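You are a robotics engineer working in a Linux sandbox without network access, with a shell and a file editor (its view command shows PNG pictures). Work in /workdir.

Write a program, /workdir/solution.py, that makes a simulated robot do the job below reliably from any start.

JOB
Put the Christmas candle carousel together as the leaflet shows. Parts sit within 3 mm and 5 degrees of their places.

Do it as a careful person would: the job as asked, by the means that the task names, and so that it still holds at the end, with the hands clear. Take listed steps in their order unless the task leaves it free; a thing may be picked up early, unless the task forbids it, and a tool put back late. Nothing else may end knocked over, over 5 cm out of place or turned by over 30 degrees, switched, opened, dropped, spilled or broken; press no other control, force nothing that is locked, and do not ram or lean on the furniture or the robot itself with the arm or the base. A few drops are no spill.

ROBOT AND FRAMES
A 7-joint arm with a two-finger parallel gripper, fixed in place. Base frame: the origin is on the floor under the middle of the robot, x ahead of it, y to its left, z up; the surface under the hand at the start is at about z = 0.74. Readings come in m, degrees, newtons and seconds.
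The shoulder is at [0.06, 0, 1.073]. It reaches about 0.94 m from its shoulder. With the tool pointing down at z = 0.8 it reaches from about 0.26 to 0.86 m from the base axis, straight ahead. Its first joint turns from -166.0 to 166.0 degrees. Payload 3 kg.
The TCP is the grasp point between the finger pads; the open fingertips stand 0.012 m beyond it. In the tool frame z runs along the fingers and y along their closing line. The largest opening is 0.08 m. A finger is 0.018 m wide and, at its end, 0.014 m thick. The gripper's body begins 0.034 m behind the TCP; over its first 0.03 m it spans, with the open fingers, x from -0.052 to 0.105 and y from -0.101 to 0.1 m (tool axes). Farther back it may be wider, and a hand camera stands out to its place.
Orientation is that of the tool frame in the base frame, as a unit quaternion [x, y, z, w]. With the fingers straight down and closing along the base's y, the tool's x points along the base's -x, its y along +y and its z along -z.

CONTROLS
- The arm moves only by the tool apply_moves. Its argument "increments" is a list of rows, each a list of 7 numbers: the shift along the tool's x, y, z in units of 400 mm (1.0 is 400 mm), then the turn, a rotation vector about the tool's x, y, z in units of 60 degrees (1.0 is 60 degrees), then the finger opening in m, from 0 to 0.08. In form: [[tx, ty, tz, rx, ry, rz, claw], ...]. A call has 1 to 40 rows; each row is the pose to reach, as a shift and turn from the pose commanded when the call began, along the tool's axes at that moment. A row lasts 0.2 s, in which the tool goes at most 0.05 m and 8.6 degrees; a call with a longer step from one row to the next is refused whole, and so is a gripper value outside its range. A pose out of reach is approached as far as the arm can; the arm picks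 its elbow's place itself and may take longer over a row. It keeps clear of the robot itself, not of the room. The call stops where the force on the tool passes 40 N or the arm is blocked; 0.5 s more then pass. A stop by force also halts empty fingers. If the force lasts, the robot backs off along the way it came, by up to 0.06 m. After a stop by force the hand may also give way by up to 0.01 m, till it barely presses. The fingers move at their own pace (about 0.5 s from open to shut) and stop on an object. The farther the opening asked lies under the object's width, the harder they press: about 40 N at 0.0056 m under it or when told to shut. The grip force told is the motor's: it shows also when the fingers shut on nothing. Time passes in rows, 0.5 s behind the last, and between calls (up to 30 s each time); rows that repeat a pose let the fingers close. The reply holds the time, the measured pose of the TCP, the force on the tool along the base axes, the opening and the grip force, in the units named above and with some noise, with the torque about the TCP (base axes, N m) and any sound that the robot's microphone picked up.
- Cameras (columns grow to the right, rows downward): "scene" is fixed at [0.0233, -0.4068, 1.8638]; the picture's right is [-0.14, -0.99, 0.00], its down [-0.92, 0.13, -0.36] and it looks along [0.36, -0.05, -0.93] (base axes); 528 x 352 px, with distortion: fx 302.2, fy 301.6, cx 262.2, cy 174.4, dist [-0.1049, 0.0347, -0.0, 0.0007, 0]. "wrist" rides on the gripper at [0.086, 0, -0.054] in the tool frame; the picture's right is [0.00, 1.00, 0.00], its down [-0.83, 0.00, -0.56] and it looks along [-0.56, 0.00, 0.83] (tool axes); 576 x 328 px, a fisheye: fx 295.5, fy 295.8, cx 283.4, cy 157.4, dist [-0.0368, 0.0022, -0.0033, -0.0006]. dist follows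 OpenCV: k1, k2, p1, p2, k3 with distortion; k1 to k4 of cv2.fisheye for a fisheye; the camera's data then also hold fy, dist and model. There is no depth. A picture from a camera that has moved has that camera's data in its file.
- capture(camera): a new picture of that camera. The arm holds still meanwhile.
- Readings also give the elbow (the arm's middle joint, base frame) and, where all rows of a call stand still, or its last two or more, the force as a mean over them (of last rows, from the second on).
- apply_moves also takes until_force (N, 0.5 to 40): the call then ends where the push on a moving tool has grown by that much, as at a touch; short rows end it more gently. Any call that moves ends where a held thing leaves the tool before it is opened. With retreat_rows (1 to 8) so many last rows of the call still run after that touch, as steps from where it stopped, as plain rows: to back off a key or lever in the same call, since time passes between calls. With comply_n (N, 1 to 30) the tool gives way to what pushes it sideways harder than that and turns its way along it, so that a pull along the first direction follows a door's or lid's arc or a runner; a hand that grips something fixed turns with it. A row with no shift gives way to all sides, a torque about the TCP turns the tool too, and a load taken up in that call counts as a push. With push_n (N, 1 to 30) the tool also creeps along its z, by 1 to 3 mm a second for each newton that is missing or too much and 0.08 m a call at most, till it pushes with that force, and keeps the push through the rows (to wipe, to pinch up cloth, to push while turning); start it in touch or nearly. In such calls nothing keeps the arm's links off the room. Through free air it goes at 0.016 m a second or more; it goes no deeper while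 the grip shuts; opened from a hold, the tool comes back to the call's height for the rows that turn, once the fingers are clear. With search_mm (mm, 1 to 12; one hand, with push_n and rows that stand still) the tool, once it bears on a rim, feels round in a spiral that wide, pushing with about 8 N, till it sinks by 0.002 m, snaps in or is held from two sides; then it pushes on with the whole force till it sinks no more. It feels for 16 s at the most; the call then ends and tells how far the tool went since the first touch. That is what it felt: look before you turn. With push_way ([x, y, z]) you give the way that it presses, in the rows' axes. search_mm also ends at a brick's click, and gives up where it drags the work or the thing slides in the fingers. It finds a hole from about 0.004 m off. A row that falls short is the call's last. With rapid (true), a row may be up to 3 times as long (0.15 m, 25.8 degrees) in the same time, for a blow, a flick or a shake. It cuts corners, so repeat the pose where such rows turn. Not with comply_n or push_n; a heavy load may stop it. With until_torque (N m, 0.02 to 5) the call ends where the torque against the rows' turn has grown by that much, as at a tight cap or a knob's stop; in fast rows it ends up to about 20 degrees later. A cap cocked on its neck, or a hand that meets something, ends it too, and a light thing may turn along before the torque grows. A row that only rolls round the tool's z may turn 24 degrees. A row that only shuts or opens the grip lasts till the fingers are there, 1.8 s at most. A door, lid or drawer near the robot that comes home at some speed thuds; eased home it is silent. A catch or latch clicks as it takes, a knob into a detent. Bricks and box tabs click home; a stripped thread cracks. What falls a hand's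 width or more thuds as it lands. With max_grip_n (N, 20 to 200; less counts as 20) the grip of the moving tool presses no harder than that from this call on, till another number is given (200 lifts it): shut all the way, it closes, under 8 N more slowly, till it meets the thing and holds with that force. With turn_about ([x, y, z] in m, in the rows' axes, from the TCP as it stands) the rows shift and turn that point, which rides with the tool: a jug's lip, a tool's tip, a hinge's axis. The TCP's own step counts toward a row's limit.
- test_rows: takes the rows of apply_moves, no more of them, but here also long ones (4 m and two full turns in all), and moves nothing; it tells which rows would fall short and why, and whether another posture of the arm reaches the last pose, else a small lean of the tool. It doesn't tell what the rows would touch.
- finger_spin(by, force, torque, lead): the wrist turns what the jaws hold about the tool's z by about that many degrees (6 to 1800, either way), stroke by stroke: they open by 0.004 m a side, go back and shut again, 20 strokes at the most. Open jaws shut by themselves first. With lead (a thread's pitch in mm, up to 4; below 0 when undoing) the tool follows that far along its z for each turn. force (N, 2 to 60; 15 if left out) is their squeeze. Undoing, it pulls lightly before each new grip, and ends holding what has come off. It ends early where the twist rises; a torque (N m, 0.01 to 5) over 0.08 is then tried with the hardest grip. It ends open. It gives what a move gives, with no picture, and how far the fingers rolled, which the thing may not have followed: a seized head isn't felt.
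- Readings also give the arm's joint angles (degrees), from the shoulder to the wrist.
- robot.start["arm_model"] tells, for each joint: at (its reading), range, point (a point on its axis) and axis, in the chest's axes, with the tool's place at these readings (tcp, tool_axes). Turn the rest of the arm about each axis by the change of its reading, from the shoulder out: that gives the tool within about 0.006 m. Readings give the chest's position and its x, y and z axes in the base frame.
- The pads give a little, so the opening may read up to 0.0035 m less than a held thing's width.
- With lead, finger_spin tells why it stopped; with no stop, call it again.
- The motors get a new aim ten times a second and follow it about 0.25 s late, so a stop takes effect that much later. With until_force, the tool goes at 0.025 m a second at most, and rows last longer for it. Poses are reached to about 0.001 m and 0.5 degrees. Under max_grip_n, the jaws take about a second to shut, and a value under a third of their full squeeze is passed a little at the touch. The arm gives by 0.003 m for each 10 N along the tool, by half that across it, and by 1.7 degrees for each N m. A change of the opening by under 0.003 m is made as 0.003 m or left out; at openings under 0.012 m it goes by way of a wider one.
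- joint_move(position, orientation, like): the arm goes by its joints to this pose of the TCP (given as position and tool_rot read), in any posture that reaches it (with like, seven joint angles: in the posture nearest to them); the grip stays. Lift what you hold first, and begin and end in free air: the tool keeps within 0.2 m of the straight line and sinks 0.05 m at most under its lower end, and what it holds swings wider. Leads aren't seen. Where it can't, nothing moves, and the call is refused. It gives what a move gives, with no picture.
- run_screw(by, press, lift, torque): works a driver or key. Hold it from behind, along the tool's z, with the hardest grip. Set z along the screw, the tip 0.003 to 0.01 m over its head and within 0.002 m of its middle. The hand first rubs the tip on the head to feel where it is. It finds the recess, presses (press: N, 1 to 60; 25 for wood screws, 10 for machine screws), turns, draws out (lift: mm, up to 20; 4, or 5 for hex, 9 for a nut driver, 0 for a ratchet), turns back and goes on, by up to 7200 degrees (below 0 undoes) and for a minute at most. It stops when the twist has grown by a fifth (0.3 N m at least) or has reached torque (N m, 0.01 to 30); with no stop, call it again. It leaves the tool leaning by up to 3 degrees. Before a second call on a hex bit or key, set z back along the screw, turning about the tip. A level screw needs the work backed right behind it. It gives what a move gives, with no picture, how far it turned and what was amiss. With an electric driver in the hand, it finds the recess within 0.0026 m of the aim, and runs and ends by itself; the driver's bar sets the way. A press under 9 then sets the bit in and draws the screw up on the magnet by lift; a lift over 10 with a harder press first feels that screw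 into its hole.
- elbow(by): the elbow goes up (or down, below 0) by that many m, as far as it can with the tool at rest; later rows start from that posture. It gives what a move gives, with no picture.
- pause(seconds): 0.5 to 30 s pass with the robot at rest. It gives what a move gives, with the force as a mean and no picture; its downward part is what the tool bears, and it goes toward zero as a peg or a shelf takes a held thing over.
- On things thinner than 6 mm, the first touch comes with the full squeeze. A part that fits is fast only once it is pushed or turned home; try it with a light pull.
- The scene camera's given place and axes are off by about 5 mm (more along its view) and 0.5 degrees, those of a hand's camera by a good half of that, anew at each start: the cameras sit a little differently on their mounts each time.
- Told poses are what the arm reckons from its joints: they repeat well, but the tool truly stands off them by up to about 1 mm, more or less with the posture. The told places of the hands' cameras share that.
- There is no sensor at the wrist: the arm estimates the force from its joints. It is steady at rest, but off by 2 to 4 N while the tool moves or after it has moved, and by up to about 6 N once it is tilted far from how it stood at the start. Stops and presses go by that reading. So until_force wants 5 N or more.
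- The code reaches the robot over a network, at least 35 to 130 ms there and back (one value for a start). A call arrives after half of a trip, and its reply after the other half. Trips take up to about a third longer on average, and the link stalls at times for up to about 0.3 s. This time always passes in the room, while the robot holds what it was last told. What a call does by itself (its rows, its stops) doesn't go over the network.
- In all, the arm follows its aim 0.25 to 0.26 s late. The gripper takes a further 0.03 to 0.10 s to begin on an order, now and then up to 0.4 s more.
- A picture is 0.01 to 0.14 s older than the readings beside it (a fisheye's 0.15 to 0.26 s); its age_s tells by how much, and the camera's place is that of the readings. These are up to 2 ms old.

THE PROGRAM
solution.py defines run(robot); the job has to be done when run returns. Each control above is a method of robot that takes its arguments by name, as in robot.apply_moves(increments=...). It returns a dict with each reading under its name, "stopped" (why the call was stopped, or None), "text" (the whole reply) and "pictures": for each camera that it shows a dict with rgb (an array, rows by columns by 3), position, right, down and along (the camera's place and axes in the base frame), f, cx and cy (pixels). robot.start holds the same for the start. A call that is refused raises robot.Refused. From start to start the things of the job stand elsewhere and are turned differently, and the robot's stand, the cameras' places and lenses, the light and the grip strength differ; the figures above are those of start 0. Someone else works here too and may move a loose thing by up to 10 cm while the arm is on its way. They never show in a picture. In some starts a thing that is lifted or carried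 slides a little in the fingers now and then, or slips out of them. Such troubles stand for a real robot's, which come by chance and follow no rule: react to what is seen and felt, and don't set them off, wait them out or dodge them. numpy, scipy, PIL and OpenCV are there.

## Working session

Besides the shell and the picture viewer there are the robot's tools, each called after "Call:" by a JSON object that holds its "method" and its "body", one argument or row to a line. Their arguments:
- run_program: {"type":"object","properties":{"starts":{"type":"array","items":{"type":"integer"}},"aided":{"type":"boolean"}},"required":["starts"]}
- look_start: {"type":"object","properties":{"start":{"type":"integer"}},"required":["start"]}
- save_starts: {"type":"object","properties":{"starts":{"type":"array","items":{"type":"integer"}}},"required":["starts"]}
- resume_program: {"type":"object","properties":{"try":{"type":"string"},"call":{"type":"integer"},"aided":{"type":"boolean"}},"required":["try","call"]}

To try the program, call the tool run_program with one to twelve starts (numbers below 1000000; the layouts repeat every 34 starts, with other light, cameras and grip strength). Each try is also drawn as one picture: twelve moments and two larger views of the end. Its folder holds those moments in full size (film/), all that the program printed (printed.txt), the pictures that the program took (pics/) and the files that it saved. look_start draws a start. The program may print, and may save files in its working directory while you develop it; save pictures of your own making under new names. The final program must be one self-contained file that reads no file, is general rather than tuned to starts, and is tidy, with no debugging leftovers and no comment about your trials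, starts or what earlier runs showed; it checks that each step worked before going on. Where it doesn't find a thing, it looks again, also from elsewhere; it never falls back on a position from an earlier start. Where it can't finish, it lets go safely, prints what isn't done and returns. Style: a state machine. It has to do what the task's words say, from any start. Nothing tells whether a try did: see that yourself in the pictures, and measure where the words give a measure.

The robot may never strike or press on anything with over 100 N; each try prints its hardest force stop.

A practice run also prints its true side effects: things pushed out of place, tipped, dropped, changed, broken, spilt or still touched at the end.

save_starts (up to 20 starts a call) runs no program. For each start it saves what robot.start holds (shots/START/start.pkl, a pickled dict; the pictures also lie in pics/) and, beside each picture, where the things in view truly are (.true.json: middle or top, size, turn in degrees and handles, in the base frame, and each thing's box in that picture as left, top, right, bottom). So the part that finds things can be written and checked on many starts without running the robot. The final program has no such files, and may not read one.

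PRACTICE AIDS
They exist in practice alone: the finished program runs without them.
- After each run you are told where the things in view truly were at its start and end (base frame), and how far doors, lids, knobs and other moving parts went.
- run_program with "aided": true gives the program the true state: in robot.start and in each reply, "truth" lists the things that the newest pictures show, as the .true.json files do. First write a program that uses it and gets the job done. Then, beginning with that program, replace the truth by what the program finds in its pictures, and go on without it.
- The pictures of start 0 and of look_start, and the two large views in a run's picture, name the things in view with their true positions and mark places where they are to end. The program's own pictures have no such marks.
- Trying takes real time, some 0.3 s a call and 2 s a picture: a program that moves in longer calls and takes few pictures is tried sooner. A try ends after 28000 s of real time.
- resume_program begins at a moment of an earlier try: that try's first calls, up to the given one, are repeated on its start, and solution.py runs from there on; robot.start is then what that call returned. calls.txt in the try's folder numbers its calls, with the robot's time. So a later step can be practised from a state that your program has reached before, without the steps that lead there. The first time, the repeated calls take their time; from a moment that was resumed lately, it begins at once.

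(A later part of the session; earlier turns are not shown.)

```bash
cd /workdir && cat src/e_fit.py; cat dev.py nt.sh cl.py build.py ed.py pv.py; cat tmp/hv.py
```

```text
# ---------------------------------------------------------------- fitting shapes to edges

BLUR, FACETS = 0.4, 0.3 * MM
Edges = namedtuple("Edges", "points normals outward pixels found")


def visible_edges(view, body, others):
    """Outline points of a body with one colour on one side and another on the other."""
    points, tangents = body.shape.outline(local(body.pose, view.eye))
    pixels = view.project(place(body.pose, points))
    along = view.project(place(body.pose, points + 1e-4 * tangents)) - pixels
    normals = unit(along)[:, ::-1] * (1, -1)
    depth = np.linalg.norm(place(body.pose, points) - view.eye, axis=1)
    index = np.flatnonzero(view.shows(pixels, 5) & (np.linalg.norm(along, axis=1) * depth > 3e-5 * view.focal[0]))
    ray = unit(place(body.pose, points[index]) - view.eye)
    step = view.rays(pixels[index] + normals[index]) - view.rays(pixels[index])

    def probe(bodies, offsets):
        found = cast(bodies, view.eye, unit(np.vstack([ray + offset * step for offset in offsets])))
        return (item.reshape(len(offsets), -1) for item in found)

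    hit, colour, _ = probe([body], (-0.03, 0.03))
    keep = (colour[0] != colour[1]) & (np.abs(hit.min(0) - depth[index]) < 2.5 * MM)
    index, ray, step = index[keep], ray[keep], step[keep]
    hit, colour, _ = probe({body, *others, *view.hand}, (-1.8, -0.03, 0.03, 1.8))
    colour[(colour == GREEN) & (inset(view.table, view.on_level(pixels[index], TABLE)) < 0.01)] = OTHER
    keep = (colour[0] == colour[1]) & (colour[1] != colour[2]) & (colour[2] == colour[3]) & (colour.max(0) != HAND)
    keep &= hit[1:3].min(0) > depth[index] - 2.5 * MM
    index, behind = index[keep], hit[1:3, keep] > depth[index[keep]] + 2.5 * MM
    return points[index], normals[index], 1.0 * behind[1] - behind[0], pixels[index], colour[1, keep], colour[2, keep]


def match_edges(view, body, others, reach):
    """Looks up to `reach` pixels across each expected edge for the change between its two colours."""
    points, normals, outward, pixels, before, after = visible_edges(view, body, others)
    if not len(points):
        return Edges(points, normals, outward, pixels, np.zeros(0))
    offsets = np.arange(-int(2 * reach) - 6, int(2 * reach) + 7) * 0.5
    line = pixels[:, None] + offsets[:, None] * normals[:, None]
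    side = 0.7 * normals[:, None, ::-1] * (1, -1)
    profile = (view.sample(line - side) + view.sample(line + side)) / 2
    first, second = (profile[:, :-10] + profile[:, 2:-8]) / 2, (profile[:, 8:-2] + profile[:, 10:]) / 2
    light = profile ** 2 / (2 * profile.mean((1, 2), keepdims=True) + 1)
    slope = light[:, 6:-4] + light[:, 7:-3] - light[:, 4:-6] - light[:, 3:-7]
    offsets, rows = offsets[5:-5], np.arange(len(points))
    suits = 1.0
    for rgb, own, across in ((first, before[:, None], after[:, None]), (second, after[:, None], before[:, None])):
        suits = suits * np.where(own == OTHER, 1 - 0.8 * view.likeness(rgb, across), view.likeness(rgb, own))
    strength = np.linalg.norm(slope, axis=-1)
    peak = (strength[:, 1:-1] >= strength[:, :-2]) & (strength[:, 1:-1] >= strength[:, 2:])
    score = (np.sqrt(strength) * suits * np.exp(-0.5 * (offsets / reach) ** 2))[:, 1:-1] * peak
    best = score.argmax(1) + 1
    left, top, right = (strength[rows, best + k] for k in (-1, 0, 1))
    offset = offsets[best] + np.clip(0.25 * (right - left) / (2 * top - left - right + 1e-6), -0.3, 0.3)
    found = np.clip(2.5 * suits[rows, best] - 0.25, 0, 1) * np.clip(top / 30 - 0.2, 0, 1) * peak[rows, best - 1]
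    return Edges(points, normals, outward, pixels + offset[:, None] * normals, found)


def edge_terms(view, body, edges):
    """Pixel errors across the edges, and their slopes for a twist of the body's anchor and of the camera."""
    seen = local(view.camera, place(body.pose, edges.points))
    pixels = view.lens(seen)
    error = np.sum((pixels - edges.pixels) * edges.normals, 1)
    slope = np.stack([np.sum((view.lens(seen + 1e-5 * axis) - pixels) * edges.normals, 1) for axis in (X, Y, Z)], 1) / 1e-5
    own = slope @ view.camera[:3, :3].T @ (body.pose @ body.anchor)[:3, :3]
    return error, np.hstack([own, np.cross(local(body.anchor, edges.points), own), -slope, -np.cross(seen, slope)])


def views_of(body, views, count=5):
    """The nearest views that have the body in them."""
    points = place(body.pose, body.shape.points[::23])
    near = [view for view in views if view.shows(view.project(points)).mean() > 0.35]
    return sorted(near, key=lambda view: np.linalg.norm(view.eye - body.centre))[:count]


def fit(views, bodies, others, reaches, mount_slack=FIRM, lead=0):
    """Moves the bodies, and the camera on its mount, till the edges meet those in the pictures. Gives the camera's move.

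    The search begins `lead` slacks away from the expected poses."""
    starts, cameras = [body.pose for body in bodies], [view.camera for view in views]
    slacks = np.array([body.slack for body in bodies] + [mount_slack]) * SLACK_UNITS
    stiffness, twists = slacks.ravel() ** -2, lead * slacks

    def apply():
        for body, start, vector in zip(bodies, starts, twists):
            body.pose = body.nudged(start, twist(vector))
        for view, camera in zip(views, cameras):
            view.camera = camera @ twist(twists[-1])

    apply()
    for reach in reaches:
        matches = [(number, view, match_edges(view, body, others, reach))
                   for number, body in enumerate(bodies) for view in views_of(body, views)]
        for scale in (0.5, 0.25, 0.15):
            normal, pull = np.diag(stiffness), stiffness * twists.ravel()
            for number, view, edges in matches:
                error, slopes = edge_terms(view, bodies[number], edges)
                weight = edges.found / (1 + (error / (scale * reach + 0.1)) ** 2) * 25 / (1 + len(error) / 80)
                block = np.r_[6 * number:6 * number + 6, -6:0]
                # Blur makes a whole outline look wider or narrower; that share of the error moves nothing.
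                swell = weight * edges.outward
                weighted = slopes.T * weight - np.outer(slopes.T @ swell, swell) / (swell @ edges.outward + BLUR ** -2)
                normal[np.ix_(block, block)] += weighted @ slopes
                pull[block] += weighted @ error
            twists -= np.linalg.solve(normal, pull).reshape(-1, 6)
            apply()
    return twist(twists[-1])


def evidence(views, body, others):
    """How many of the body's edge points the pictures show where they should be, and how many they should show."""
    met, expected = 0.0, 0
    for view in views_of(body, views):
        edges = match_edges(view, body, others, 2.5)
        error, _ = edge_terms(view, body, edges)
        swells = np.linspace(-FACETS, FACETS, 5)[:, None] * view.focal[0] / np.linalg.norm(view.eye - body.centre)
        met += np.max(np.exp(-0.5 * (error - swells * edges.outward) ** 2) @ edges.found)
        expected += len(error)
    return met, expected


def agreement(views, body, others):
    met, expected = evidence(views, body, others)
    return met / (expected + 6)


def refit(views, body, others, enough=0.75, tries=8):
    """Fits a body from its expected pose and, till the agreement is enough, from poses round it. Gives the best agreement."""
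    expected, random = body.pose, np.random.default_rng(0)
    best, quality = expected, -1.0
    for attempt in range(tries):
        body.pose = expected
        fit(views, [body], others, (12, 6, 3, 2) if attempt else (6, 3, 2), lead=1.2 * random.normal(size=6) * (attempt > 1))
        result = agreement(views, body, others)
        if result > quality + 0.02:
            best, quality = body.pose, result
        if attempt and quality > enough:
            break
    body.pose = best
    return quality


def likenesses(view, pixels):
    """For each pixel: how well it suits each colour class."""
    return view.likeness(view.sample(pixels)[:, None], np.minimum(np.arange(HAND + 1), OTHER))


def is_gone(views, body, others):
    """Whether the pictures show the body's place, but neither its edges nor its colours."""
    gain, count = 0.0, 0
    for view in views_of(body, views):
        rest = [other for other in (*others, *view.hand) if other is not body]
        pixels, own = view.cover(body, rest)
        behind, suits = cast(rest, view.eye, view.rays(pixels))[1], likenesses(view, pixels)
        rows = np.flatnonzero((own != behind) & (np.maximum(own, behind) < OTHER) & view.shows(pixels))
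        gain, count = gain + np.sum(suits[rows, own[rows]] - 2 * suits[rows, behind[rows]]), count + len(rows)
    return count > 40 and gain < 0 and agreement(views, body, others) < 0.4


def best_move(views, movers, others, moves):
    """Of several moves of some bodies, the first of those after which their colours suit the pictures best."""
    random, scores = np.random.default_rng(0), np.linspace(1, 0, len(moves))
    points = np.vstack([place(body.pose, body.shape.points) for body in movers])
    points = np.vstack([place(move, random.choice(points, 1 + 3000 // len(moves))) for move in moves])
    for view in views:
        pixels = view.project(points)
        pixels = pixels[view.shows(pixels)]
        rays, suits = view.rays(pixels), likenesses(view, pixels)
        depth, behind, _ = cast([body for body in (*others, *view.hand) if body not in movers], view.eye, rays)
        for number, move in enumerate(moves):
            hit, own, _ = cast(movers, local(move, view.eye), rays @ move[:3, :3])
            scores[number] += suits[np.arange(len(rays)), np.where(hit < depth, own, behind)].sum()
    return moves[scores.argmax()]


"""dev helpers: load the source modules into one namespace"""
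import glob,os,json,sys,pickle,re,time
_here=os.path.dirname(os.path.abspath(__file__))
for _f in sorted(glob.glob(_here+'/src/[a-y]_*.py')): exec(compile(open(_f).read(),_f,'exec'))
np.set_printoptions(precision=4,suppress=True,linewidth=170)
def loadpic(path):
    p=json.load(open(path[:-4]+'.json')); p['rgb']=cv2.imread(path)[:,:,::-1].copy(); return p
def shot(s): return pickle.load(open(f'{_here}/shots/{s}/start.pkl','rb'))
def draw(view,bodies,scale=3,crop=None,others=(),reach=3,size=None):
    pts=[];
    for b in bodies:
        o=[x for x in list(bodies)+list(others) if x is not b]
        e=match_edges(view,b,o,reach); pts.append((view.project(place(b.pose,e.points)),e.found))
    allp=np.vstack([p for p,_ in pts]+[np.zeros((0,2))])
    if crop=='auto' and len(allp):
        lo=allp.min(0)-8; hi=allp.max(0)+8; c=(lo+hi)/2; r=(hi-lo).max()/2; lo=c-r; scale=size/(2*r); wh=(size,size)
    elif crop=='auto': lo=np.zeros(2); scale=size/view.size[0]; wh=(size,size)
    elif crop is None: lo=np.zeros(2); wh=tuple((view.size*scale).astype(int))
    else: lo=np.array(crop[:2],float); wh=(int((crop[2]-crop[0])*scale),int((crop[3]-crop[1])*scale))
    im=cv2.warpAffine(np.ascontiguousarray(view.rgb[:,:,::-1]).astype('u1'),np.array([[scale,0,-lo[0]*scale],[0,scale,-lo[1]*scale]]),wh,flags=cv2.INTER_CUBIC)
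    for p,f in pts:
        for q,w in zip((p-lo)*scale,f):
            cv2.circle(im,tuple((q*16).astype(int)),16 if scale>1.6 else 4,(255,255,0) if w>0.3 else (255,0,255),-1,cv2.LINE_AA,4)
    return im
def sheet(ims,cols,path='/workdir/tmp/a.png'):
    h=max(i.shape[0] for i in ims); w=max(i.shape[1] for i in ims)
    ims=[np.pad(i,((0,h-i.shape[0]),(0,w-i.shape[1]),(0,0))) for i in ims]
    while len(ims)%cols: ims.append(ims[0]*0)
    cv2.imwrite(path,np.vstack([np.hstack(ims[i:i+cols]) for i in range(0,len(ims),cols)]))
def rundir(r,s=None): return sorted(glob.glob(f'{_here}/runs/{int(r):03d}_start{"*" if s is None else s}'))[0]
def starts_of(r): return sorted(int(d.split('start')[-1]) for d in glob.glob(f'{_here}/runs/{int(r):03d}_start*'))
def readlog(r,s=None):
    out=[]; f=open(rundir(r,s)+'/log.pkl','rb')
    while True:
        try: out.append(pickle.load(f))
        except Exception: return out
NOMINAL = pose((0.0862,0,-0.0546), turn(Y,-34.22) @ turn(Z,90))
def runviews(r,s=None,mount=NOMINAL):
    d=rundir(r,s); files=sorted(glob.glob(d+'/pics/*_wrist.png'),key=lambda f:int(os.path.basename(f).split('_')[0])); out=[]; last=None
    for it in readlog(r,s):
        rep=it[2]
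        if isinstance(rep,dict) and 'position' in rep: last=rep
        if isinstance(rep,dict) and rep.get('pictures',{}).get('wrist') is not None:
            p=dict(rep['pictures']['wrist']); p['rgb']=cv2.imread(files[len(out)])[:,:,::-1]
            T=pose(last['position'],Rotation.from_quat(last['tool_rot']).as_matrix())
            v=View(p,T@mount,T,last['width']); v.call=it[3] if len(it)>3 else 0; out.append(v)
    return out
exec(open(_here+'/devtail.py').read())
def jobat(r,s,call,name=''):
    """the job as it was at the last state that began at or before that call"""
    f=[x for x in sorted(glob.glob(rundir(r,s)+f'/states/*{name}.pkl'),key=lambda x:(os.path.basename(x)[:4],os.path.getmtime(x))) if int(os.path.basename(x)[:4])<=call][-1]
    class R: start=pickle.load(open(rundir(r,s)+'/states/start.pk','rb'))
    j=Job(R); unpack(j,pickle.load(open(f,'rb'))); j.file=f; return j
@functools.cache
def _caps(r,s):
    files=sorted(glob.glob(rundir(r,s)+'/pics/*_wrist.png'),key=lambda f:int(os.path.basename(f).split('_')[0])); out={}
    for it in readlog(r,s):
        rep=it[2]
        if isinstance(rep,dict) and 'position' in rep: last=rep
        if isinstance(rep,dict) and rep.get('pictures',{}).get('wrist') is not None and len(out)<len(files): out[it[3]]=(files[len(out)],rep['pictures']['wrist'],last)
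    return out
def viewat(r,s,call,j):
    f,p,last=_caps(r,s)[call]; T=toolof(last)
    v=View(dict(p,rgb=cv2.imread(f)[:,:,::-1]),T@j.mount,T,last['width'],1.5,j.bench.table); v.call=call
    if j.held is not None: v.hand.append(Body(j.plan.part.name,j.plan.part.shape,T@j.held))
    return v
def toolof(r): return pose(r['position'],Rotation.from_quat(r['tool_rot']).as_matrix())
caps=_caps
#!/bin/bash
# nt.sh RUN START from to
awk -v a=${3:-0} -v b=${4:-99999} '$1>=a && $1<=b' runs/$(printf %03d $1)_start$2/notes.txt | sed -e 's/stopped in row \([0-9]*\): the force on the tool changed.*got/STOP\1/' -e 's/ \[\]$//' -e 's/ None//' | cut -c1-170
"""python3 cl.py RUN START from to"""
from dev import *
r,s,a,b=map(int,sys.argv[1:5])
for it in readlog(r,s):
    if len(it)>3 and a<=it[3]<=b and it[0] not in('pause','capture'):
        rep=it[2]; k=it[1]
        arg=f"rows {len(k['increments'])} claw {k['increments'][-1][6]*1000:.0f}" if 'increments' in k else f"{np.round(k['position'],3)} like {np.round(k['like']).astype(int)}"
        if isinstance(rep,dict): print(it[3],it[0][:5],arg,'->',rep['position'],np.round(rep['joint angles']).astype(int),rep['contact_force'],rep['width'],(rep['stopped'] or '')[:60],[l[:150] for l in rep['text'].split('\n') if 'reach' in l or 'sound' in l])
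        else: print(it[3],it[0],arg,rep)
"""python3 build.py [final | resume-state-file]"""
import sys,glob,re
src=''.join(open(f).read() for f in sorted(glob.glob('/workdir/src/[a-y]_*.py')))
arg=sys.argv[1] if len(sys.argv)>1 else None
if arg=='final':
    src=''.join(l for l in src.splitlines(True) if not re.match(r'\s*log\(',l) and '#dev' not in l)
else:
    states=re.findall(r'    def (\w+)\(self\)',src[src.index('    # ---- states'):])
    src+=open('/workdir/rec.py').read()+open('/workdir/devtail.py').read()+f'RESUME={("/workdir/"+arg) if arg else None!r}\nSTATES={states!r}\n'+open('/workdir/devrun.py').read()
open('/workdir/solution.py','w').write(src); compile(src,'s','exec'); print(len(src.splitlines()),'lines')
def sub(f,a,b):
    f='/workdir/src/'+f if '/' not in f else f
    s=open(f).read(); assert s.count(a)>=1,('missing',f,a); assert s.count(a)==1,('ambiguous',f,a); open(f,'w').write(s.replace(a,b,1))
def cut(f,a,b,new):
    """replace from marker a up to (not including) marker b"""
    f='/workdir/src/'+f if '/' not in f else f
    s=open(f).read(); assert s.count(a)==1,(s.count(a),a); i=s.index(a); j=len(s) if b is None else s.index(b,i+1); open(f,'w').write(s[:i]+new+s[j:])
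"""python3 pv.py RUN START scale cols crop(x0,y0,x1,y1|-) calls..."""
from dev import *
r,s,scale,cols=sys.argv[1],sys.argv[2],float(sys.argv[3]),int(sys.argv[4])
crop=None if sys.argv[5]=='-' else list(map(int,sys.argv[5].split(',')))
vs={v.call:v for v in runviews(r,s)}
ims=[]
for c in map(int,sys.argv[6:]):
    im=draw(vs[c],[],scale,crop); cv2.putText(im,str(c),(3,14),0,0.5,(0,255,255),1); ims.append(im)
sheet(ims,cols)
"""hv.py RUN name start:call ... : overlay of held part (or named body) at those captures"""
import sys; sys.path.insert(0,'/workdir')
from dev import *
def state_after(r,s,c):
    n=min(int(os.path.basename(f)[:4]) for f in glob.glob(rundir(r,s)+'/states/*.pkl') if int(os.path.basename(f)[:4])>=c); return jobat(r,s,n)
if __name__=='__main__':
  r=int(sys.argv[1]); ims=[]
  for a in sys.argv[3:]:
    s,c=map(int,a.split(':')); c=max(k for k in caps(r,s) if k<=c); j=state_after(r,s,c) if sys.argv[2]=='held' else jobat(r,s,c-1); v=viewat(r,s,c,j)
    b=v.hand[-1] if sys.argv[2]=='held' else j.plan.part if sys.argv[2]=='part' else j.bench.named(sys.argv[2])[0]
    ims.append(draw(v,[b],crop='auto',size=380,others=j.bench.bodies))
  sheet(ims,3)
```

```bash
cd /workdir && ./nt.sh 17 12 0 110 | grep -v "^[0-9]* lower" | head -50; echo; ./nt.sh 17 25 690 830 | grep -v "confirm\|lower" | head -50
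```

```text
28 survey 24 [85.26 0.50 -53.29] 0.63
28 PLAN vane [0.613 0.498 0.747] 1.11 TABLE [15.20 -6.42 20.38] lean -24.97 roll 0.00 [47 45 -6 91 -11 32 13] [60 15 0 137 0 40 90]
33 locate vane [-2.13 -1.18 3.02] [-0.89 -2.56 -1.34] 0.52
37 locate vane [1.70 1.89 -2.73] [1.48 -0.04 1.46] 0.55
38 grasp 0.00 [-2.89 0.75 3.35] [-0.19 -0.23 -1.33] [0.79 0.26 -0.08]
38 PRINT pick: the fingers missed the vane
48 locate base [-0.64 0.08 0.65] [-0.01 -0.00 -0.20] 0.60
48 locate vane [10.80 -2.58 2.24] [-5.06 -1.27 -0.53] 0.71
48 PLAN vane [0.624 0.496 0.750] 1.10 TABLE [15.20 -6.42 20.38] lean -24.97 roll 0.00 [46 47 -6 89 -10 32 12] [60 15 0 137 0 40 90]
53 locate vane [0.29 3.46 -2.78] [3.06 -4.28 -0.36] 0.63
57 locate vane [1.18 -1.93 0.23] [1.91 5.80 4.27] 0.54
58 grasp 0.00 [-3.20 -3.96 3.59] [-5.73 2.94 -3.27] [0.220 0.870 1.020]
58 PRINT pick: the fingers missed the vane
68 locate base [0.63 -0.01 -0.18] [-0.02 0.01 0.15] 0.63
68 locate vane [11.99 -11.48 1.64] [-1.94 0.26 -4.12] 0.76
68 PLAN vane [0.637 0.486 0.749] 1.53 TABLE [15.20 -6.42 20.38] lean -24.97 roll 0.00 [45 47 -6 88 -10 33 11] [60 15 0 137 0 40 90]
73 locate vane [-0.61 1.51 -0.70] [0.10 -2.48 -1.35] 0.63
77 locate vane [1.35 -0.10 -1.10] [1.57 2.43 2.47] 0.56
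78 grasp 40.00 [-2.77 -0.94 0.57] [-0.26 -0.43 -2.20] [-0.52 0.44 -0.11]
81 hold [0.42 -0.74 0.35] [-1.23 -0.86 -2.45] [0.33 0.68 0.68 0.68 0.00] foot [-0.55 -0.01 0.57] 40.00
86 hold [-0.00 -0.00 0.00] [0.00 0.00 0.00] [0.73 0.74 0.74 0.74 0.00] foot [-0.00 -0.00 0.00] 40.00
97 locate base [0.44 -0.46 -1.06] [0.00 -0.03 0.02] 0.62
97 missing {'vane': 1}
97 found [(array([0.2917188 , 0.41151545, 0.74508428]), array([-40.,   8.,  56.]))]
97 PLAN turntable [0.663 0.079 0.814] 0.08 seat [0.00 0.00 122.00] lean -0.00 roll 0.00 [7 21 0 114 -0 45 -120] [34 17 0 116 -0 47 -31]
103 locate turntable [-0.89 1.03 -0.44] [0.02 0.00 0.03] 0.94
107 locate turntable [0.07 -0.04 -0.15] [-0.02 -0.02 0.24] 0.90
108 grasp 15.50 [0.57 0.18 -0.20] [-0.00 0.26 -0.09] [0.80 -0.20 -0.14]

693 locate vane [-0.06 1.93 -1.00] [1.75 -1.22 0.48] 0.76
697 locate vane [-0.17 0.12 0.16] [-0.16 -0.56 -0.27] 0.74
698 grasp 11.30 [-0.67 0.40 0.38] [-0.19 0.03 0.27] [0.42 2.10 2.27]
701 hold [-0.31 -0.42 -0.24] [-0.84 3.10 0.52] [0.60 0.77 0.68 0.77 0.00] foot [0.30 -0.03 -1.54] 11.10
707 locate hub [-0.68 2.02 0.17] [0.61 1.45 -1.58] 0.81
707 locate hub [0.01 -0.02 0.05] [-0.03 0.04 0.06] 0.81
707 hold [-0.00 0.00 -0.00] [-0.00 0.00 -0.00] [0.73 0.73 0.74 0.74 0.00] foot [-0.00 0.00 -0.00] 11.10
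710 locate hub [-0.62 2.35 0.10] [0.77 1.48 0.01] 0.72
710 locate hub [0.00 0.00 -0.00] [0.00 -0.01 -0.00] 0.72
710 hold [0.00 0.00 0.00] [0.00 0.00 0.00] [0.75 0.76 0.76 0.76 0.00] foot [0.00 -0.00 0.00] 11.10
717 locate hub [-0.73 3.02 -0.36] [-0.60 0.55 -0.72] 0.74
717 locate hub [-0.00 -0.01 0.02] [-0.03 0.01 0.05] 0.74
717 SEATED vane pokes 0 -50.87
717 PLAN vane [0.405 0.817 0.745] 5.13 TABLE [63.00 -5.23 13.30] lean -23.18 roll 0.00 [75 70 -13 58 -18 18 -136] [62 45 -3 89 -9 88 5]
724 locate vane [-0.84 -0.79 1.85] [5.60 0.42 -0.22] 0.86
728 locate vane [0.15 -0.07 -0.82] [-0.67 0.55 -0.18] 0.78
729 grasp 2.10 [-14.00 2.94 11.22] [-0.48 -0.81 -0.16] [2.86 1.02 19.21]
729 PRINT pick: the fingers missed the vane
739 locate base [0.64 0.97 0.57] [-0.02 0.04 0.01] 0.84
739 locate base [-0.02 0.01 -0.02] [0.01 -0.00 0.01] 0.83
739 locate turntable [0.10 0.01 0.08] [0.00 -0.01 0.02] 0.57
739 locate turntable [-0.00 0.00 -0.00] [0.00 0.00 -0.01] 0.58
739 locate hub [-1.41 0.95 -0.73] [-0.04 -0.03 1.40] 0.59
739 locate hub [0.00 -0.03 0.00] [-0.00 0.00 -1.40] 0.60
739 locate leaflet [1.50 -1.12 0.88] [0.28 0.03 0.39] 0.45
739 locate vane [-20.94 14.47 -2.05] [-3.21 0.23 -1.95] 0.91
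739 PRINT choose: there is no way to handle the vane
747 locate base [-0.05 -0.86 -1.12] [0.02 0.00 0.14] 0.84
747 locate base [-0.06 0.04 0.13] [-0.00 -0.00 0.04] 0.83
747 locate turntable [0.14 -0.29 0.16] [-0.03 -0.01 4.55] 0.72
747 locate turntable [-0.08 -0.03 -0.02] [-0.00 0.01 -4.54] 0.71
747 locate hub [0.81 0.55 -0.08] [-0.27 0.05 4.81] 0.69
747 locate hub [0.30 -0.06 0.23] [-0.03 0.01 -4.32] 0.71
747 PRINT choose: there is no way to handle the vane
755 locate base [0.35 0.46 -0.05] [0.02 -0.03 -1.10] 0.79
755 locate base [0.09 -0.02 -0.11] [-0.00 0.00 -0.00] 0.79
755 locate turntable [0.03 -0.09 0.06] [-0.00 -0.00 -0.00] 0.70
755 locate turntable [0.01 -0.01 0.01] [-0.00 -0.00 0.00] 0.70
780 locate base [-0.60 -0.09 0.23] [-0.084 0.019 1.135] 0.83
780 locate base [0.01 -0.00 0.02] [-0.00 -0.00 -0.02] 0.83
780 locate turntable [-0.32 -0.04 0.15] [-0.02 0.04 -2.61] 0.80
780 locate turntable [-0.03 -0.02 -0.07] [0.00 0.01 2.58] 0.80
780 locate hub [-0.130 0.524 0.750] [-1.08 0.82 -0.98] 0.81
780 locate hub [-0.01 0.01 -0.00] [-0.01 -0.02 0.12] 0.82
780 missing {'vane': 1}
780 PLAN vane [0.382 0.828 0.747] 5.72 TABLE [63.00 -5.23 13.30] lean -23.18 roll 0.00 [78 71 -15 56 -19 22 -130] [62 45 -3 89 -9 88 5]
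785 locate vane [-1.24 2.38 -0.69] [3.36 0.37 0.10] 0.84
789 locate vane [-0.04 0.09 -0.23] [-0.17 0.21 0.06] 0.79
790 grasp 2.50 [0.44 0.05 0.36] [0.09 0.23 -0.24] [1.48 -0.99 0.27]
790 PRINT pick: the fingers missed the vane
```

```bash
cd /workdir && cat src/f_find.py; cat devrun.py devtail.py
```

```text
# ---------------------------------------------------------------- finding things

LEVEL, TUMBLED = (5, 5, 0.6, 0.1, 0.1, 8), (4, 4, 4, 10, 10, 8)
FOUND = 0.45
COUNTS = {name: 1 for name in SHAPES} | {"post": 4, "candle": 4, "singer": 2, "vane": 6}
PERIODS = {"leaflet": 360, "base": 90, "vane rack": 360, "post rack": 360, "turntable": 120, "hub": 60, "cross": 90, "vane": 360}

# Roll and pitch in degrees, and mm above the table, of the ways in which things are laid out, and in which they lie after a fall.
RESTS = {name: [(0, 0, 0)] for name in SHAPES} | {
    "post": [(0, 0, 6), (0, 0, 0)],
    "candle": [(0, 0, 6), (0, 0, 0)],
    "vane": [(-38, 9, 0), (0, 4, 9), (89, -11, 0), (-89, -11, 0), (172, 0, 0), (-25, -5, 8)],
}
FALLS = {
    "turntable": [(0, 106, 0), (0, 0, 22)],
    "hub": [(0, 90, 0), (180, 0, 0)],
    "post": [(0, 90.6, 0), (0, 90.6, 18), (0, 0, 18)],
    "candle": [(0, 90, 0), (0, 90, 18), (0, 0, 18)],
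    "singer": [(0, 96.6, 0), (0, 96.6, 18), (0, 0, 18), (0, 0, 28)],
    "snowman": [(0, 96.8, 0), (0, 96.8, 18), (0, 0, 18), (0, 0, 28)],
}


def resting(shape, roll, pitch, height):
    axes = turn(Y, pitch) @ turn(X, roll)
    return pose((0, 0, TABLE + height * MM - (shape.points @ axes[2]).min()), axes)


def settled(body):
    """The body's pose with the exact tilt and height of the rest that it is near."""
    frame = body.pose
    if body.name not in PERIODS and abs(frame[2, 2]) < 0.9:
        frame = frame @ pose(axes=turn(Z, heading(-frame[2, :2])))
    for rest in RESTS[body.name] + FALLS.get(body.name, []):
        exact = resting(body.shape, *rest)
        if angle(frame[2, :3], exact[2, :3]) < 5:
            frame = turned_about(frame, body.centre, swing(frame[:3, :3] @ exact[2, :3], Z))
            rise = place(exact, body.shape.centre)[2] - body.centre[2]
            if abs(rise) < 2.8 * MM:
                return shifted(frame, rise * Z)
    return frame


def spread_out(points, count):
    """Indices of some points that lie far apart, beginning with the first."""
    chosen, gaps = [0], np.full(len(points), np.inf)
    while len(chosen) < min(count, len(points)):
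        gaps = np.minimum(gaps, np.linalg.norm(points - points[chosen[-1]], axis=1))
        chosen.append(gaps.argmax())
    return chosen


@functools.cache
def probes(shape):
    """Points inside a shape with their colours, and points just outside it."""
    if shape is SHAPES["leaflet"]:
        rim = [(0, 0), (0, -1), (0, 1)] + [(0, y) for y in np.linspace(-0.9, 0.9, 12)] + list(itertools.product(np.linspace(0.02, 0.1, 6), (-1, 1)))
        inner, outer = (np.array([(up + gap) * turn(Y, -60)[:, 0] + y * (0.211 - gap) * Y for up, y in rim]) for gap in (0.008, -0.012))
        return inner, np.full(len(rim), WHITE), outer
    margin = 4 * MM + shape.radius / 40
    points = np.random.default_rng(0).uniform(shape.low - 2 * margin, shape.high + 2 * margin, (60000, 3))
    gaps, colours = shape.distance(points)
    inner = np.flatnonzero((gaps < -0.15 * margin) & (colours < HOLE))
    inner = inner[shape.cast(100 * Z, unit(points[inner] - 100 * Z))[1] != HOLE]
    inner = inner[np.argsort(np.linalg.norm(points[inner] - points[inner].mean(0), axis=1) + 5 * gaps[inner])]
    chosen = list(inner[spread_out(points[inner], 36)])
    for colour in set(colours[inner]) - {colours[inner[0]]}:
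        rare = inner[colours[inner] == colour]
        chosen += list(rare[spread_out(points[rare], 6)])
    outer = points[(gaps > margin) & (gaps < 1.4 * margin)]
    return points[chosen], colours[chosen], outer[spread_out(outer, 36)]


def table_top(views):
    """Corners of the part of the table cloth that the views show."""
    spots = np.insert(pixel_grid((-1.5, -1.5), (1.495, 1.495), 0.01), 2, TABLE, 1)
    green = np.any([view.labels[view.cells(view.project(spots))] == GREEN for view in views], 0)
    green = cv2.morphologyEx(green.reshape(300, 300).astype(np.uint8), cv2.MORPH_OPEN, np.ones((5, 5), np.uint8))
    _, patches = cv2.connectedComponents(cv2.dilate(green, np.ones((15, 15), np.uint8)))
    largest = np.bincount(patches.ravel(), green.ravel()).argmax()
    return cv2.boxPoints(cv2.minAreaRect(spots[((patches == largest) & (green > 0)).ravel(), :2].astype(np.float32)))


def inset(corners, points):
    """How far points lie within a rectangle, seen from above."""
    inward = unit(np.roll(corners, -1, 0) - corners)
    return (np.asarray(points)[..., :2] @ inward.T - np.sum(corners * inward, 1)).min(-1)


class Search:
    """Finds things in a set of views by the colours that the things already known leave unexplained."""

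    def __init__(self, views, known, table, rim):
        self.views, self.known, self.table = views, [], table
        self.labels = [view.labels.copy() for view in views]
        self.random = np.random.default_rng(0)
        for view, labels in zip(views, self.labels):
            pixels = pixel_grid((0, 0), view.size, 1)
            beyond = view.cells(pixels[inset(table, view.on_level(pixels, TABLE)) < rim])
            labels[beyond] = np.where(labels[beyond] == GREEN, GREEN, HAND)
        for body in known:
            self.explain(body)

    def explain(self, body):
        self.known.append(body)
        for view, labels in zip(self.views, self.labels):
            pixels, colours = view.cover(body, most=1e9)
            cells = view.cells(pixels)
            labels[cells] = HAND if body.name == "leaflet" else np.where(labels[cells] == colours, OTHER, labels[cells])

    def _seen(self, poses, points):
        world = points @ poses[:, :3, :3].transpose(0, 2, 1) + poses[:, None, :3, 3]
        return np.array([labels[view.cells(view.project(world))] for view, labels in zip(self.views, self.labels)])

    def _inside(self, poses, points, colours):
        seen = self._seen(poses, points)
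        votes = np.where((seen == colours) & (seen != OTHER), 1, np.where(seen == GREEN, -1.0, 0.2 * (seen != HAND)))
        return (votes.sum(0) / np.maximum((seen != HAND).sum(0), 1)).mean(1)

    def _score(self, shape, poses):
        points, colours, outer = probes(shape)
        seen = self._seen(poses, outer)
        clear = np.where(seen == GREEN, 1, 0.7 * ((seen != colours[0]) & (seen != HAND))).max(0).mean(1)
        return self._inside(poses, points, colours) + 0.7 * clear

    def _guesses(self, shape, rest, period):
        """Poses of one rest, at all places and turns, whose inner points show the right colours."""
        points, colours, _ = probes(shape)
        span = np.linalg.norm(((shape.points - points[0]) @ rest[:3, :3].T)[:, :2], axis=1).max()
        step = 2.5 * MM + span / 35
        first = place(rest, points[0])
        spots = np.insert(pixel_grid(self.table.min(0), self.table.max(0), step), 2, first[2], 1)
        spots = spots[inset(self.table, spots) > 0]
        seen = self._seen(np.eye(4)[None], spots)[:, 0]
        spots = spots[((seen == colours[0]).sum(0) > 0) & ((seen == GREEN).sum(0) < 0.26 * (seen != HAND).sum(0))]
        for body in self.known:
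            spots = spots[body.shape.distance(local(body.pose, spots))[0] > 0]
        count, found = 1 + int(np.radians(period) * span / (1.4 * step)), []
        for yaw in np.arange(count) * period / count:
            poses = np.tile(turned_about(rest, first, turn(Z, yaw)), (len(spots), 1, 1))
            poses[:, :3, 3] += spots - first
            for used, least in ((slice(1, 3), -0.1), (slice(3, 7), 0.1), (slice(0, 16), 0.36)):
                poses = poses[self._inside(poses, points[used], colours[used]) > least]
            found.append(poses)
        return np.concatenate(found)

    def _sharpen(self, body):
        """Climbs to the best colour score near the body's pose, then fits its edges. Gives the agreement."""
        for scale in (1, 0.8, 0.6, 0.4):
            twists = self.random.normal(size=(150, 6)) * body.slack * SLACK_UNITS * scale
            twists[:, 3:] *= min(1, 0.06 / body.shape.radius)
            moves = np.tile(np.eye(4), (len(twists), 1, 1))
            moves[:, :3, 3], moves[:, :3, :3] = twists[:, :3], spin(twists[:, 3:])
            scores = self._score(body.shape, body.nudged(body.pose, moves))
            body.pose = body.nudged(body.pose, twist(twists[np.argsort(-scores)[:8]].mean(0)))
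        fit(self.views, [body], self.known, (5, 3, 2))
        if body.name == "vane" and abs(body.pose[2, 2]) > 0.5:
            # A vane looks much the same from both sides: it stands on its tab wherever there is room for that.
            down, up = sorted((body.pose, body.pose @ BLADE @ pose(axes=turn(X, 180)) @ inverse(BLADE)), key=lambda frame: -frame[2, 2])
            body.pose = down if place(down, body.shape.points)[:, 2].min() > TABLE - 7 * MM else up
            fit(self.views, [body], self.known, (3, 2))
        return agreement(self.views, body, self.known)

    def find(self, name, count, rests):
        """Up to `count` things of one kind that are not known yet."""
        shape = SHAPES[name]
        guesses = [self._guesses(shape, resting(shape, *rest), 360 if any(rest[:2]) else PERIODS.get(name, 0)) for rest in rests]
        poses, ways = np.concatenate(guesses), np.repeat(range(len(rests)), [len(guess) for guess in guesses])
        centres = poses[:, :3, :3] @ shape.centre + poses[:, :3, 3]
        scores = np.concatenate([self._score(shape, part) for part in np.array_split(poses, 1 + len(poses) // 2000)])
        found, misses = [], 0
        while len(found) < count and misses < 4 and scores.max(initial=0) > 0.8:
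            gaps, top = np.linalg.norm(centres - centres[scores.argmax()], axis=1), scores.max()
            rivals = np.flatnonzero((gaps < 0.02) & (scores > top - 0.3))
            rivals = rivals[np.argsort(-scores[rivals])]
            quality, best = FOUND, None
            for index in rivals[np.sort(np.unique(ways[rivals], return_index=True)[1])]:
                body = Body(name, shape, poses[index], TUMBLED if any(rests[ways[index]][:2]) else LEVEL)
                result = self._sharpen(body)
                if result > quality:
                    quality, best = result, body
                if quality > 0.8:
                    break
            scores[gaps < 0.012] = 0
            if best is None:
                log('   miss', name, body.centre, top)
                misses += 1
            else:
                found.append(best)
                self.explain(best)
                stale = (gaps < 2 * shape.radius) & (scores > 0.8)
                scores[stale] = self._score(shape, poses[stale])
        return found



def run(robot):
    import pickle,time,os,traceback,builtins
    global print
    r=_Rec(robot); _LOG[:]=open('notes.txt','w'),r; t0=time.time()
    def print(*a): builtins.print(*a); log('PRINT',*a)
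    os.makedirs('states',exist_ok=True)
    if RESUME:
        saved=pickle.load(open(RESUME,'rb')); first0=pickle.load(open(os.path.dirname(RESUME)+'/start.pk','rb')); r.start=dict(robot.start,pictures=first0['pictures'],arm_model=first0['arm_model'])
    pickle.dump(r.start,open('states/start.pk','wb'))
    job=Job(r); first='survey'
    if RESUME: unpack(job,saved); first=RESUME.split('/')[-1].split('_',1)[1][:-4]
    def wrapped(name):
        inner=getattr(job,name)
        def state():
            pickle.dump(pack(job),open(f'states/{r.n:04d}_{name}.pkl','wb'))
            if os.path.exists('/workdir/STOP') or os.path.exists('STOP'): return None
            return inner()
        state.__name__=name
        return state
    for name in STATES: setattr(job,name,wrapped(name))
    try: job.run(getattr(job,first))
    except Exception: print(traceback.format_exc()[-900:])
    print('seated',len(job.bench.seated),'real',round(time.time()-t0),'cpu',round(time.process_time()))

_LOG=[None,None]
def log(*a):
    import time
    def f(x):
        if isinstance(x,np.ndarray): return '['+' '.join(f'{v:.3f}' if np.abs(x).max()<1.2 and 0.7<x.ravel()[-1] and x.size==3 else f'{v:.0f}' if x.size==7 else f'{v:.2f}' for v in x.ravel())+']'
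        return f'{x:.2f}' if isinstance(x,(float,np.floating)) else str(x)
    s=' '.join(map(f,a))
    if _LOG[0] is None: print(s); return
    _LOG[0].write(f'{_LOG[1].n} {s}\n'); _LOG[0].flush()
SKIP=()
_SEATS=[s for st in STEPS for s in st]
def pack(job):
    b=job.bench; p=job.plan
    d={k:v for k,v in job.__dict__.items() if k not in ('robot','arm','bench','planner','plan','scene') and not callable(v)}
    return dict(d=d,table=b.table,bodies=[(x.name,x.pose) for x in b.bodies],seated={_SEATS.index(k):b.bodies.index(x) for k,x in b.seated.items()},kin=job.arm.kinematics.__dict__,aim=job.arm.aim,claw=job.arm.claw,joints=job.arm.joints,
        plan=None if p is None else tuple(p._replace(part=b.bodies.index(p.part) if p.part in b.bodies else (p.part.name,p.part.pose),grip=tuple(p.grip),seat=_SEATS.index(p.seat) if p.seat else None)))
def unpack(job,saved):
    b=job.bench; mk=lambda n,p: Body(n,SHAPES[n],p)
    job.__dict__.update(saved['d']); b.table=saved['table']; b.bodies=[mk(*x) for x in saved['bodies']]; b.seated={_SEATS[k]:b.bodies[i] for k,i in saved['seated'].items()}
    job.arm.kinematics.__dict__.update(saved['kin']); job.arm.aim=saved['aim']; job.arm.claw=saved['claw']; job.arm.joints=saved['joints']
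    if saved['plan']:
        p=Plan(*saved['plan']); job.plan=p._replace(part=mk(*p.part) if isinstance(p.part,tuple) else b.bodies[p.part],grip=Grip(*p.grip),seat=None if p.seat is None else _SEATS[p.seat])
```

```bash
cd /workdir && python3 tmp/hv.py 17 part 12:33 12:37 12:57 12:77 25:728 25:789 && python3 cl.py 17 12 33 40 && python3 cl.py 17 25 724 731 && python3 cl.py 17 25 785 792; tail -40 runs/017_start12/printed.txt | cut -c1-200
```

```text
34 apply rows 1 claw 50 -> [0.6168, 0.4766, 0.8337] [ 47  45  -6  92 -11  32  14] [1.2, 1.2, -0.5] 0.05  []
35 apply rows 6 claw 50 -> [0.622, 0.4688, 0.7746] [ 46  52  -6  90 -12  27  15] [0.7, 0.3, -0.1] 0.05  []
38 apply rows 5 claw 0 -> [0.622, 0.4688, 0.7747] [ 46  52  -6  90 -12  27  15] [0.7, 0.2, 0.0] 0.0  []
40 apply rows 4 claw 5 -> [0.6219, 0.4688, 0.7747] [ 46  52  -6  90 -12  27  15] [0.7, 0.1, -0.2] 0.004  []
725 apply rows 1 claw 44 -> [0.3942, 0.8011, 0.8188] [  74   70  -12   58  -20   19 -134] [0.6, -1.2, 0.0] 0.0441  []
726 apply rows 6 claw 44 -> [0.3944, 0.8009, 0.7582] [  73   80  -12   48  -20   19 -133] [-0.4, -1.1, 0.3] 0.0441  []
729 apply rows 5 claw 0 -> [0.3949, 0.8057, 0.7759] [  74   78  -12   49  -20   18 -133] [3.1, 1.2, 21.7] 0.0021  []
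731 apply rows 4 claw 7 -> [0.3944, 0.8058, 0.7758] [  74   78  -12   50  -21   18 -132] [0.6, 0.2, 0.3] 0.008  []
786 apply rows 1 claw 44 -> [0.3707, 0.8155, 0.8182] [  78   72  -14   54  -20   23 -129] [1.4, -2.4, -1.6] 0.0441  []
787 apply rows 6 claw 44 -> [0.3706, 0.8156, 0.7583] [  76   83  -14   42  -20   24 -128] [-0.5, -2.9, -0.5] 0.0441  []
790 apply rows 5 claw 0 -> [0.3705, 0.8153, 0.7583] [  76   83  -14   42  -19   24 -128] [1.9, -0.4, 0.2] 0.0025  []
792 apply rows 4 claw 8 -> [0.3705, 0.8153, 0.7582] [  76   83  -14   42  -19   24 -128] [1.8, -0.4, 0.2] 0.0071  []
pick: the fingers missed the vane
pick: the fingers missed the vane
pick: it found no way there; nothing moved
seated 20 real 1746 cpu 145
```

View /workdir/tmp/a.png

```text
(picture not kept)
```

```bash
cd /workdir && ./nt.sh 17 16 0 2000 | grep "PLAN\|PRINT\|grasp\|SEATED\|HEARD\|found" | awk '$1>480' | cut -c1-150 | head -60; echo; ./nt.sh 17 28 700 800 | grep "PLAN\|PRINT\|grasp\|SEATED\|HEARD\|found\|locate vane" | cut -c1-150
```

```text
483 SEATED hub pokes 0 -57.25
483 PLAN vane [0.300 0.545 0.763] 0.05 seat [22.00 0.00 13.80] lean -0.00 roll 0.00 [66 26 1 119 2 38 21] [30 -2 0 134 -0 49 -3]
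494 grasp 11.20 [0.16 0.15 -0.42] [0.22 -0.13 -0.02] [-0.98 -0.31 1.34]
511 SEATED vane pokes 0 -57.25
511 PLAN vane [0.025 0.516 0.749] 2.25 seat [22.00 0.00 15.80] lean 9.99 roll 14.00 [43 30 41 133 11 22 -186] [30 -9 0 139 -1 61 -183]
521 grasp 11.20 [-0.384 -0.208 0.979] [0.08 0.20 0.03] [-0.04 -0.81 2.99]
547 SEATED vane pokes 1 -57.25
547 PLAN vane [0.286 0.360 0.748] 3.06 seat [22.00 0.00 13.80] lean -0.00 roll 25.00 [54 16 4 139 14 39 82] [34 -6 0 138 0 48 -60]
558 grasp 11.20 [-0.04 0.26 -0.07] [0.22 -0.03 0.01] [-1.30 -0.09 1.27]
576 SEATED vane pokes 0 -57.25
576 PLAN vane [0.355 0.645 0.748] 3.87 seat [22.00 0.00 13.80] lean -9.99 roll 19.00 [72 58 -19 69 48 66 107] [24 -1 0 131 8 57 47]
589 grasp 11.20 [-0.243 -0.504 1.095] [0.23 -0.01 -0.05] [-0.76 -0.01 2.31]
617 SEATED vane pokes 1 -57.25
617 PLAN vane [0.177 0.670 0.756] 10.33 TABLE [0.00 0.00 -16.00] lean -19.98 roll 0.00 [63 48 14 88 26 43 -98] [68 57 11 77 34 103 47]
627 grasp 9.20 [-0.55 0.12 0.56] [-0.13 -0.19 -0.27] [-1.39 -0.20 -0.30]
649 found [(array([0.03685854, 0.58838225, 0.75482086]), array([-116.,  -13.,   98.]))]
649 PLAN vane [0.037 0.588 0.755] 4.22 TABLE [0.00 -10.70 -13.00] lean -87.44 roll 11.00 [147 37 -48 130 2 25 99] [94 56 -2 67 -6 97 9]
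652 PRINT pick: the pose is out of reach
663 PLAN vane [0.037 0.588 0.755] 4.22 TABLE [0.00 -10.70 -13.00] lean -87.44 roll 11.00 [147 37 -48 130 2 25 99] [94 56 -2 67 -6 97 9]
667 PRINT pick: the pose is out of reach
678 PLAN vane [0.037 0.588 0.755] 4.75 TABLE [0.00 -10.70 -13.00] lean -87.44 roll 11.00 [147 37 -48 130 2 25 99] [94 56 -2 67 -6 97 9]
682 PRINT pick: the pose is out of reach
718 PLAN vane [0.037 0.588 0.753] 3.59 TABLE [0.00 -10.70 -13.00] lean -87.44 roll 11.00 [89 25 1 128 1 27 78] [94 56 -2 67 -6 97 9]
728 grasp 9.00 [0.47 0.75 0.15] [-0.01 -0.17 0.06] [0.41 0.28 2.89]
748 found [(array([0.0209901 , 0.57550029, 0.75096385]), array([-88., -10., 178.]))]
748 PLAN vane [0.021 0.576 0.751] 3.16 TABLE [0.00 -10.70 -13.00] lean -87.44 roll 11.00 [89 30 0 118 -0 33 1] [94 56 -2 67 -6 97 9]
758 grasp 9.00 [-0.73 0.10 0.02] [0.31 0.00 -0.12] [-0.42 -0.50 2.06]
763 HEARD ['heard: thud']
763 PRINT carry: the held thing left the tool; the commanded pose is now the measured one
764 PRINT recover: the vane has left the fingers
774 PLAN vane [0.049 0.623 0.752] 13.19 TABLE [0.00 0.00 -16.00] lean -19.98 roll 0.00 [71 33 15 126 1 -5 -18] [68 57 11 77 34 103 47]
784 grasp 9.20 [0.20 -0.16 -0.40] [0.02 -0.01 0.28] [-1.22 0.60 2.00]
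807 found [(array([0.03437655, 0.5940915 , 0.7522016 ]), array([-87., -10., 101.]))]
807 PLAN vane [0.034 0.594 0.752] 3.55 TABLE [22.00 -7.00 6.80] lean 0.00 roll 0.00 [85 29 7 120 -6 36 -185] [75 41 13 94 10 79 -186]
817 grasp 13.20 [0.09 0.20 -0.18] [0.09 -0.02 -0.10] [-0.39 1.27 0.57]
837 found [(array([0.04447781, 0.58353124, 0.74867431]), array([-40.,   9.,  55.]))]
837 PLAN vane [0.044 0.584 0.749] 2.76 seat [22.00 0.00 13.80] lean 9.99 roll 19.00 [104 33 -5 110 -15 50 52] [32 -9 -0 141 10 55 -128]
847 grasp 11.20 [-0.63 0.17 0.26] [-0.21 0.03 0.27] [-2.59 1.62 1.88]
866 SEATED vane pokes 0 -57.25
866 PLAN vane [0.430 0.493 0.754] 20.56 TABLE [0.00 0.00 -16.00] lean 0.00 roll 0.00 [51 39 3 98 7 47 59] [98 32 1 110 1 46 7]
876 grasp 9.00 [0.16 0.07 -0.14] [0.11 0.04 -0.20] [-1.57 0.19 2.31]
895 found [(array([0.02103328, 0.58942025, 0.75305313]), array([174.,   1.,   0.]))]
895 PLAN vane [0.021 0.589 0.753] 10.16 TABLE [0.00 0.00 -16.00] lean -19.98 roll 0.00 [96 43 1 89 3 76 -174] [68 57 11 77 34 103 47]
905 grasp 9.20 [-0.75 -0.29 0.33] [-0.09 -0.10 -0.13] [-1.16 -0.85 1.93]
927 found [(array([0.0130386 , 0.59023739, 0.75283467]), array([ 92.,  -9., 110.]))]
927 PLAN vane [0.013 0.590 0.753] 5.17 TABLE [0.00 10.70 -13.00] lean -87.44 roll 11.00 [95 25 -0 128 -2 27 -104] [102 66 -2 51 -6 116 -27]
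937 grasp 0.00 [-0.32 0.07 0.19] [-0.04 -0.07 0.20] [-0.89 2.13 0.89]
937 PRINT pick: the fingers missed the vane
947 PLAN vane [0.011 0.590 0.752] 5.17 TABLE [0.00 10.70 -13.00] lean -87.44 roll 11.00 [95 25 -0 128 -2 27 -104] [102 66 -2 51 -6 116 -27]
957 grasp 0.00 [-0.26 0.39 -0.21] [-0.04 -0.07 -0.04] [-1.44 0.75 1.08]
957 PRINT pick: the fingers missed the vane
967 PLAN vane [0.011 0.590 0.752] 5.62 TABLE [0.00 10.70 -13.00] lean -87.44 roll 11.00 [95 25 -0 128 -2 27 -104] [102 66 -2 51 -6 116 -27]
977 grasp 0.00 [0.05 0.03 -0.31] [0.03 0.17 -0.08] [-2.41 1.13 1.85]
977 PRINT pick: the fingers missed the vane
1012 PLAN vane [0.026 0.594 0.753] 3.36 TABLE [22.00 -7.00 6.80] lean -0.00 roll 0.00 [93 29 -0 120 -0 36 -18] [90 46 1 84 2 88 -29]
1022 grasp 13.20 [-0.26 1.34 0.03] [-0.17 -0.06 0.46] [-0.48 0.61 2.13]
1041 found [(array([0.03097877, 0.5938313 , 0.74574008]), array([-36.,   9.,  93.]))]
1041 PLAN vane [0.031 0.594 0.746] 2.86 seat [22.00 0.00 13.80] lean -9.99 roll 19.00 [104 36 -5 104 -15 62 17] [18 -13 6 146 15 44 99]
1051 grasp 11.20 [0.53 1.01 0.49] [-0.117 0.408 0.809] [-2.26 -0.80 3.41]
1071 SEATED vane pokes 0 -57.25

701 locate vane [0.04 0.00 0.12] [0.13 0.17 -0.06] 0.72
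702 grasp 11.40 [-0.02 -0.51 1.22] [-0.00 0.27 0.09] [0.07 -0.21 5.01]
721 SEATED vane pokes 0 -54.42
721 PLAN vane [0.568 0.581 0.748] 6.47 seat [22.00 0.00 15.80] lean 9.99 roll 30.00 [52 74 -1 33 -2 80 75] [15 31 20 86 -14 75 -191]
727 locate vane [-0.24 1.64 -2.10] [-0.73 -0.77 -0.84] 0.80
731 locate vane [-0.24 0.14 0.40] [0.33 0.21 -0.06] 0.73
732 grasp 11.10 [1.06 0.33 5.32] [-0.01 -0.03 0.28] [0.56 -2.39 5.69]
733 PRINT pick: stopped in row 5: the held thing left the tool; the commanded pose is now the measured one
734 PRINT recover: the vane has left the fingers
744 PLAN vane [0.560 0.588 0.748] 2.82 TABLE [15.20 -7.40 22.46] lean -44.94 roll 0.00 [41 56 12 70 -1 48 -186] [56 22 -0 124 -2 57 29]
749 locate vane [0.61 1.83 0.01] [-3.34 -0.06 0.15] 0.69
753 locate vane [-0.01 0.04 -0.60] [2.61 -0.01 -1.26] 0.60
754 grasp 0.00 [0.49 0.08 -0.07] [-0.39 0.01 1.46] [-0.790 0.370 1.010]
754 PRINT pick: the fingers missed the vane
764 locate vane [-11.13 3.99 2.73] [-19.38 5.64 -3.07] 0.92
789 PLAN vane [0.548 0.594 0.750] 3.47 TABLE [15.20 -7.40 22.46] lean 62.89 roll 0.00 [53 60 -0 62 -1 54 7] [48 29 6 116 23 69 -136]
794 locate vane [0.40 1.04 -1.15] [-0.364 0.847 0.906] 0.87
798 locate vane [-0.29 -0.11 0.44] [0.29 0.17 0.22] 0.79
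799 grasp 39.90 [0.12 0.24 -0.61] [-0.19 -0.09 -0.30] [-0.09 0.36 0.00]
```

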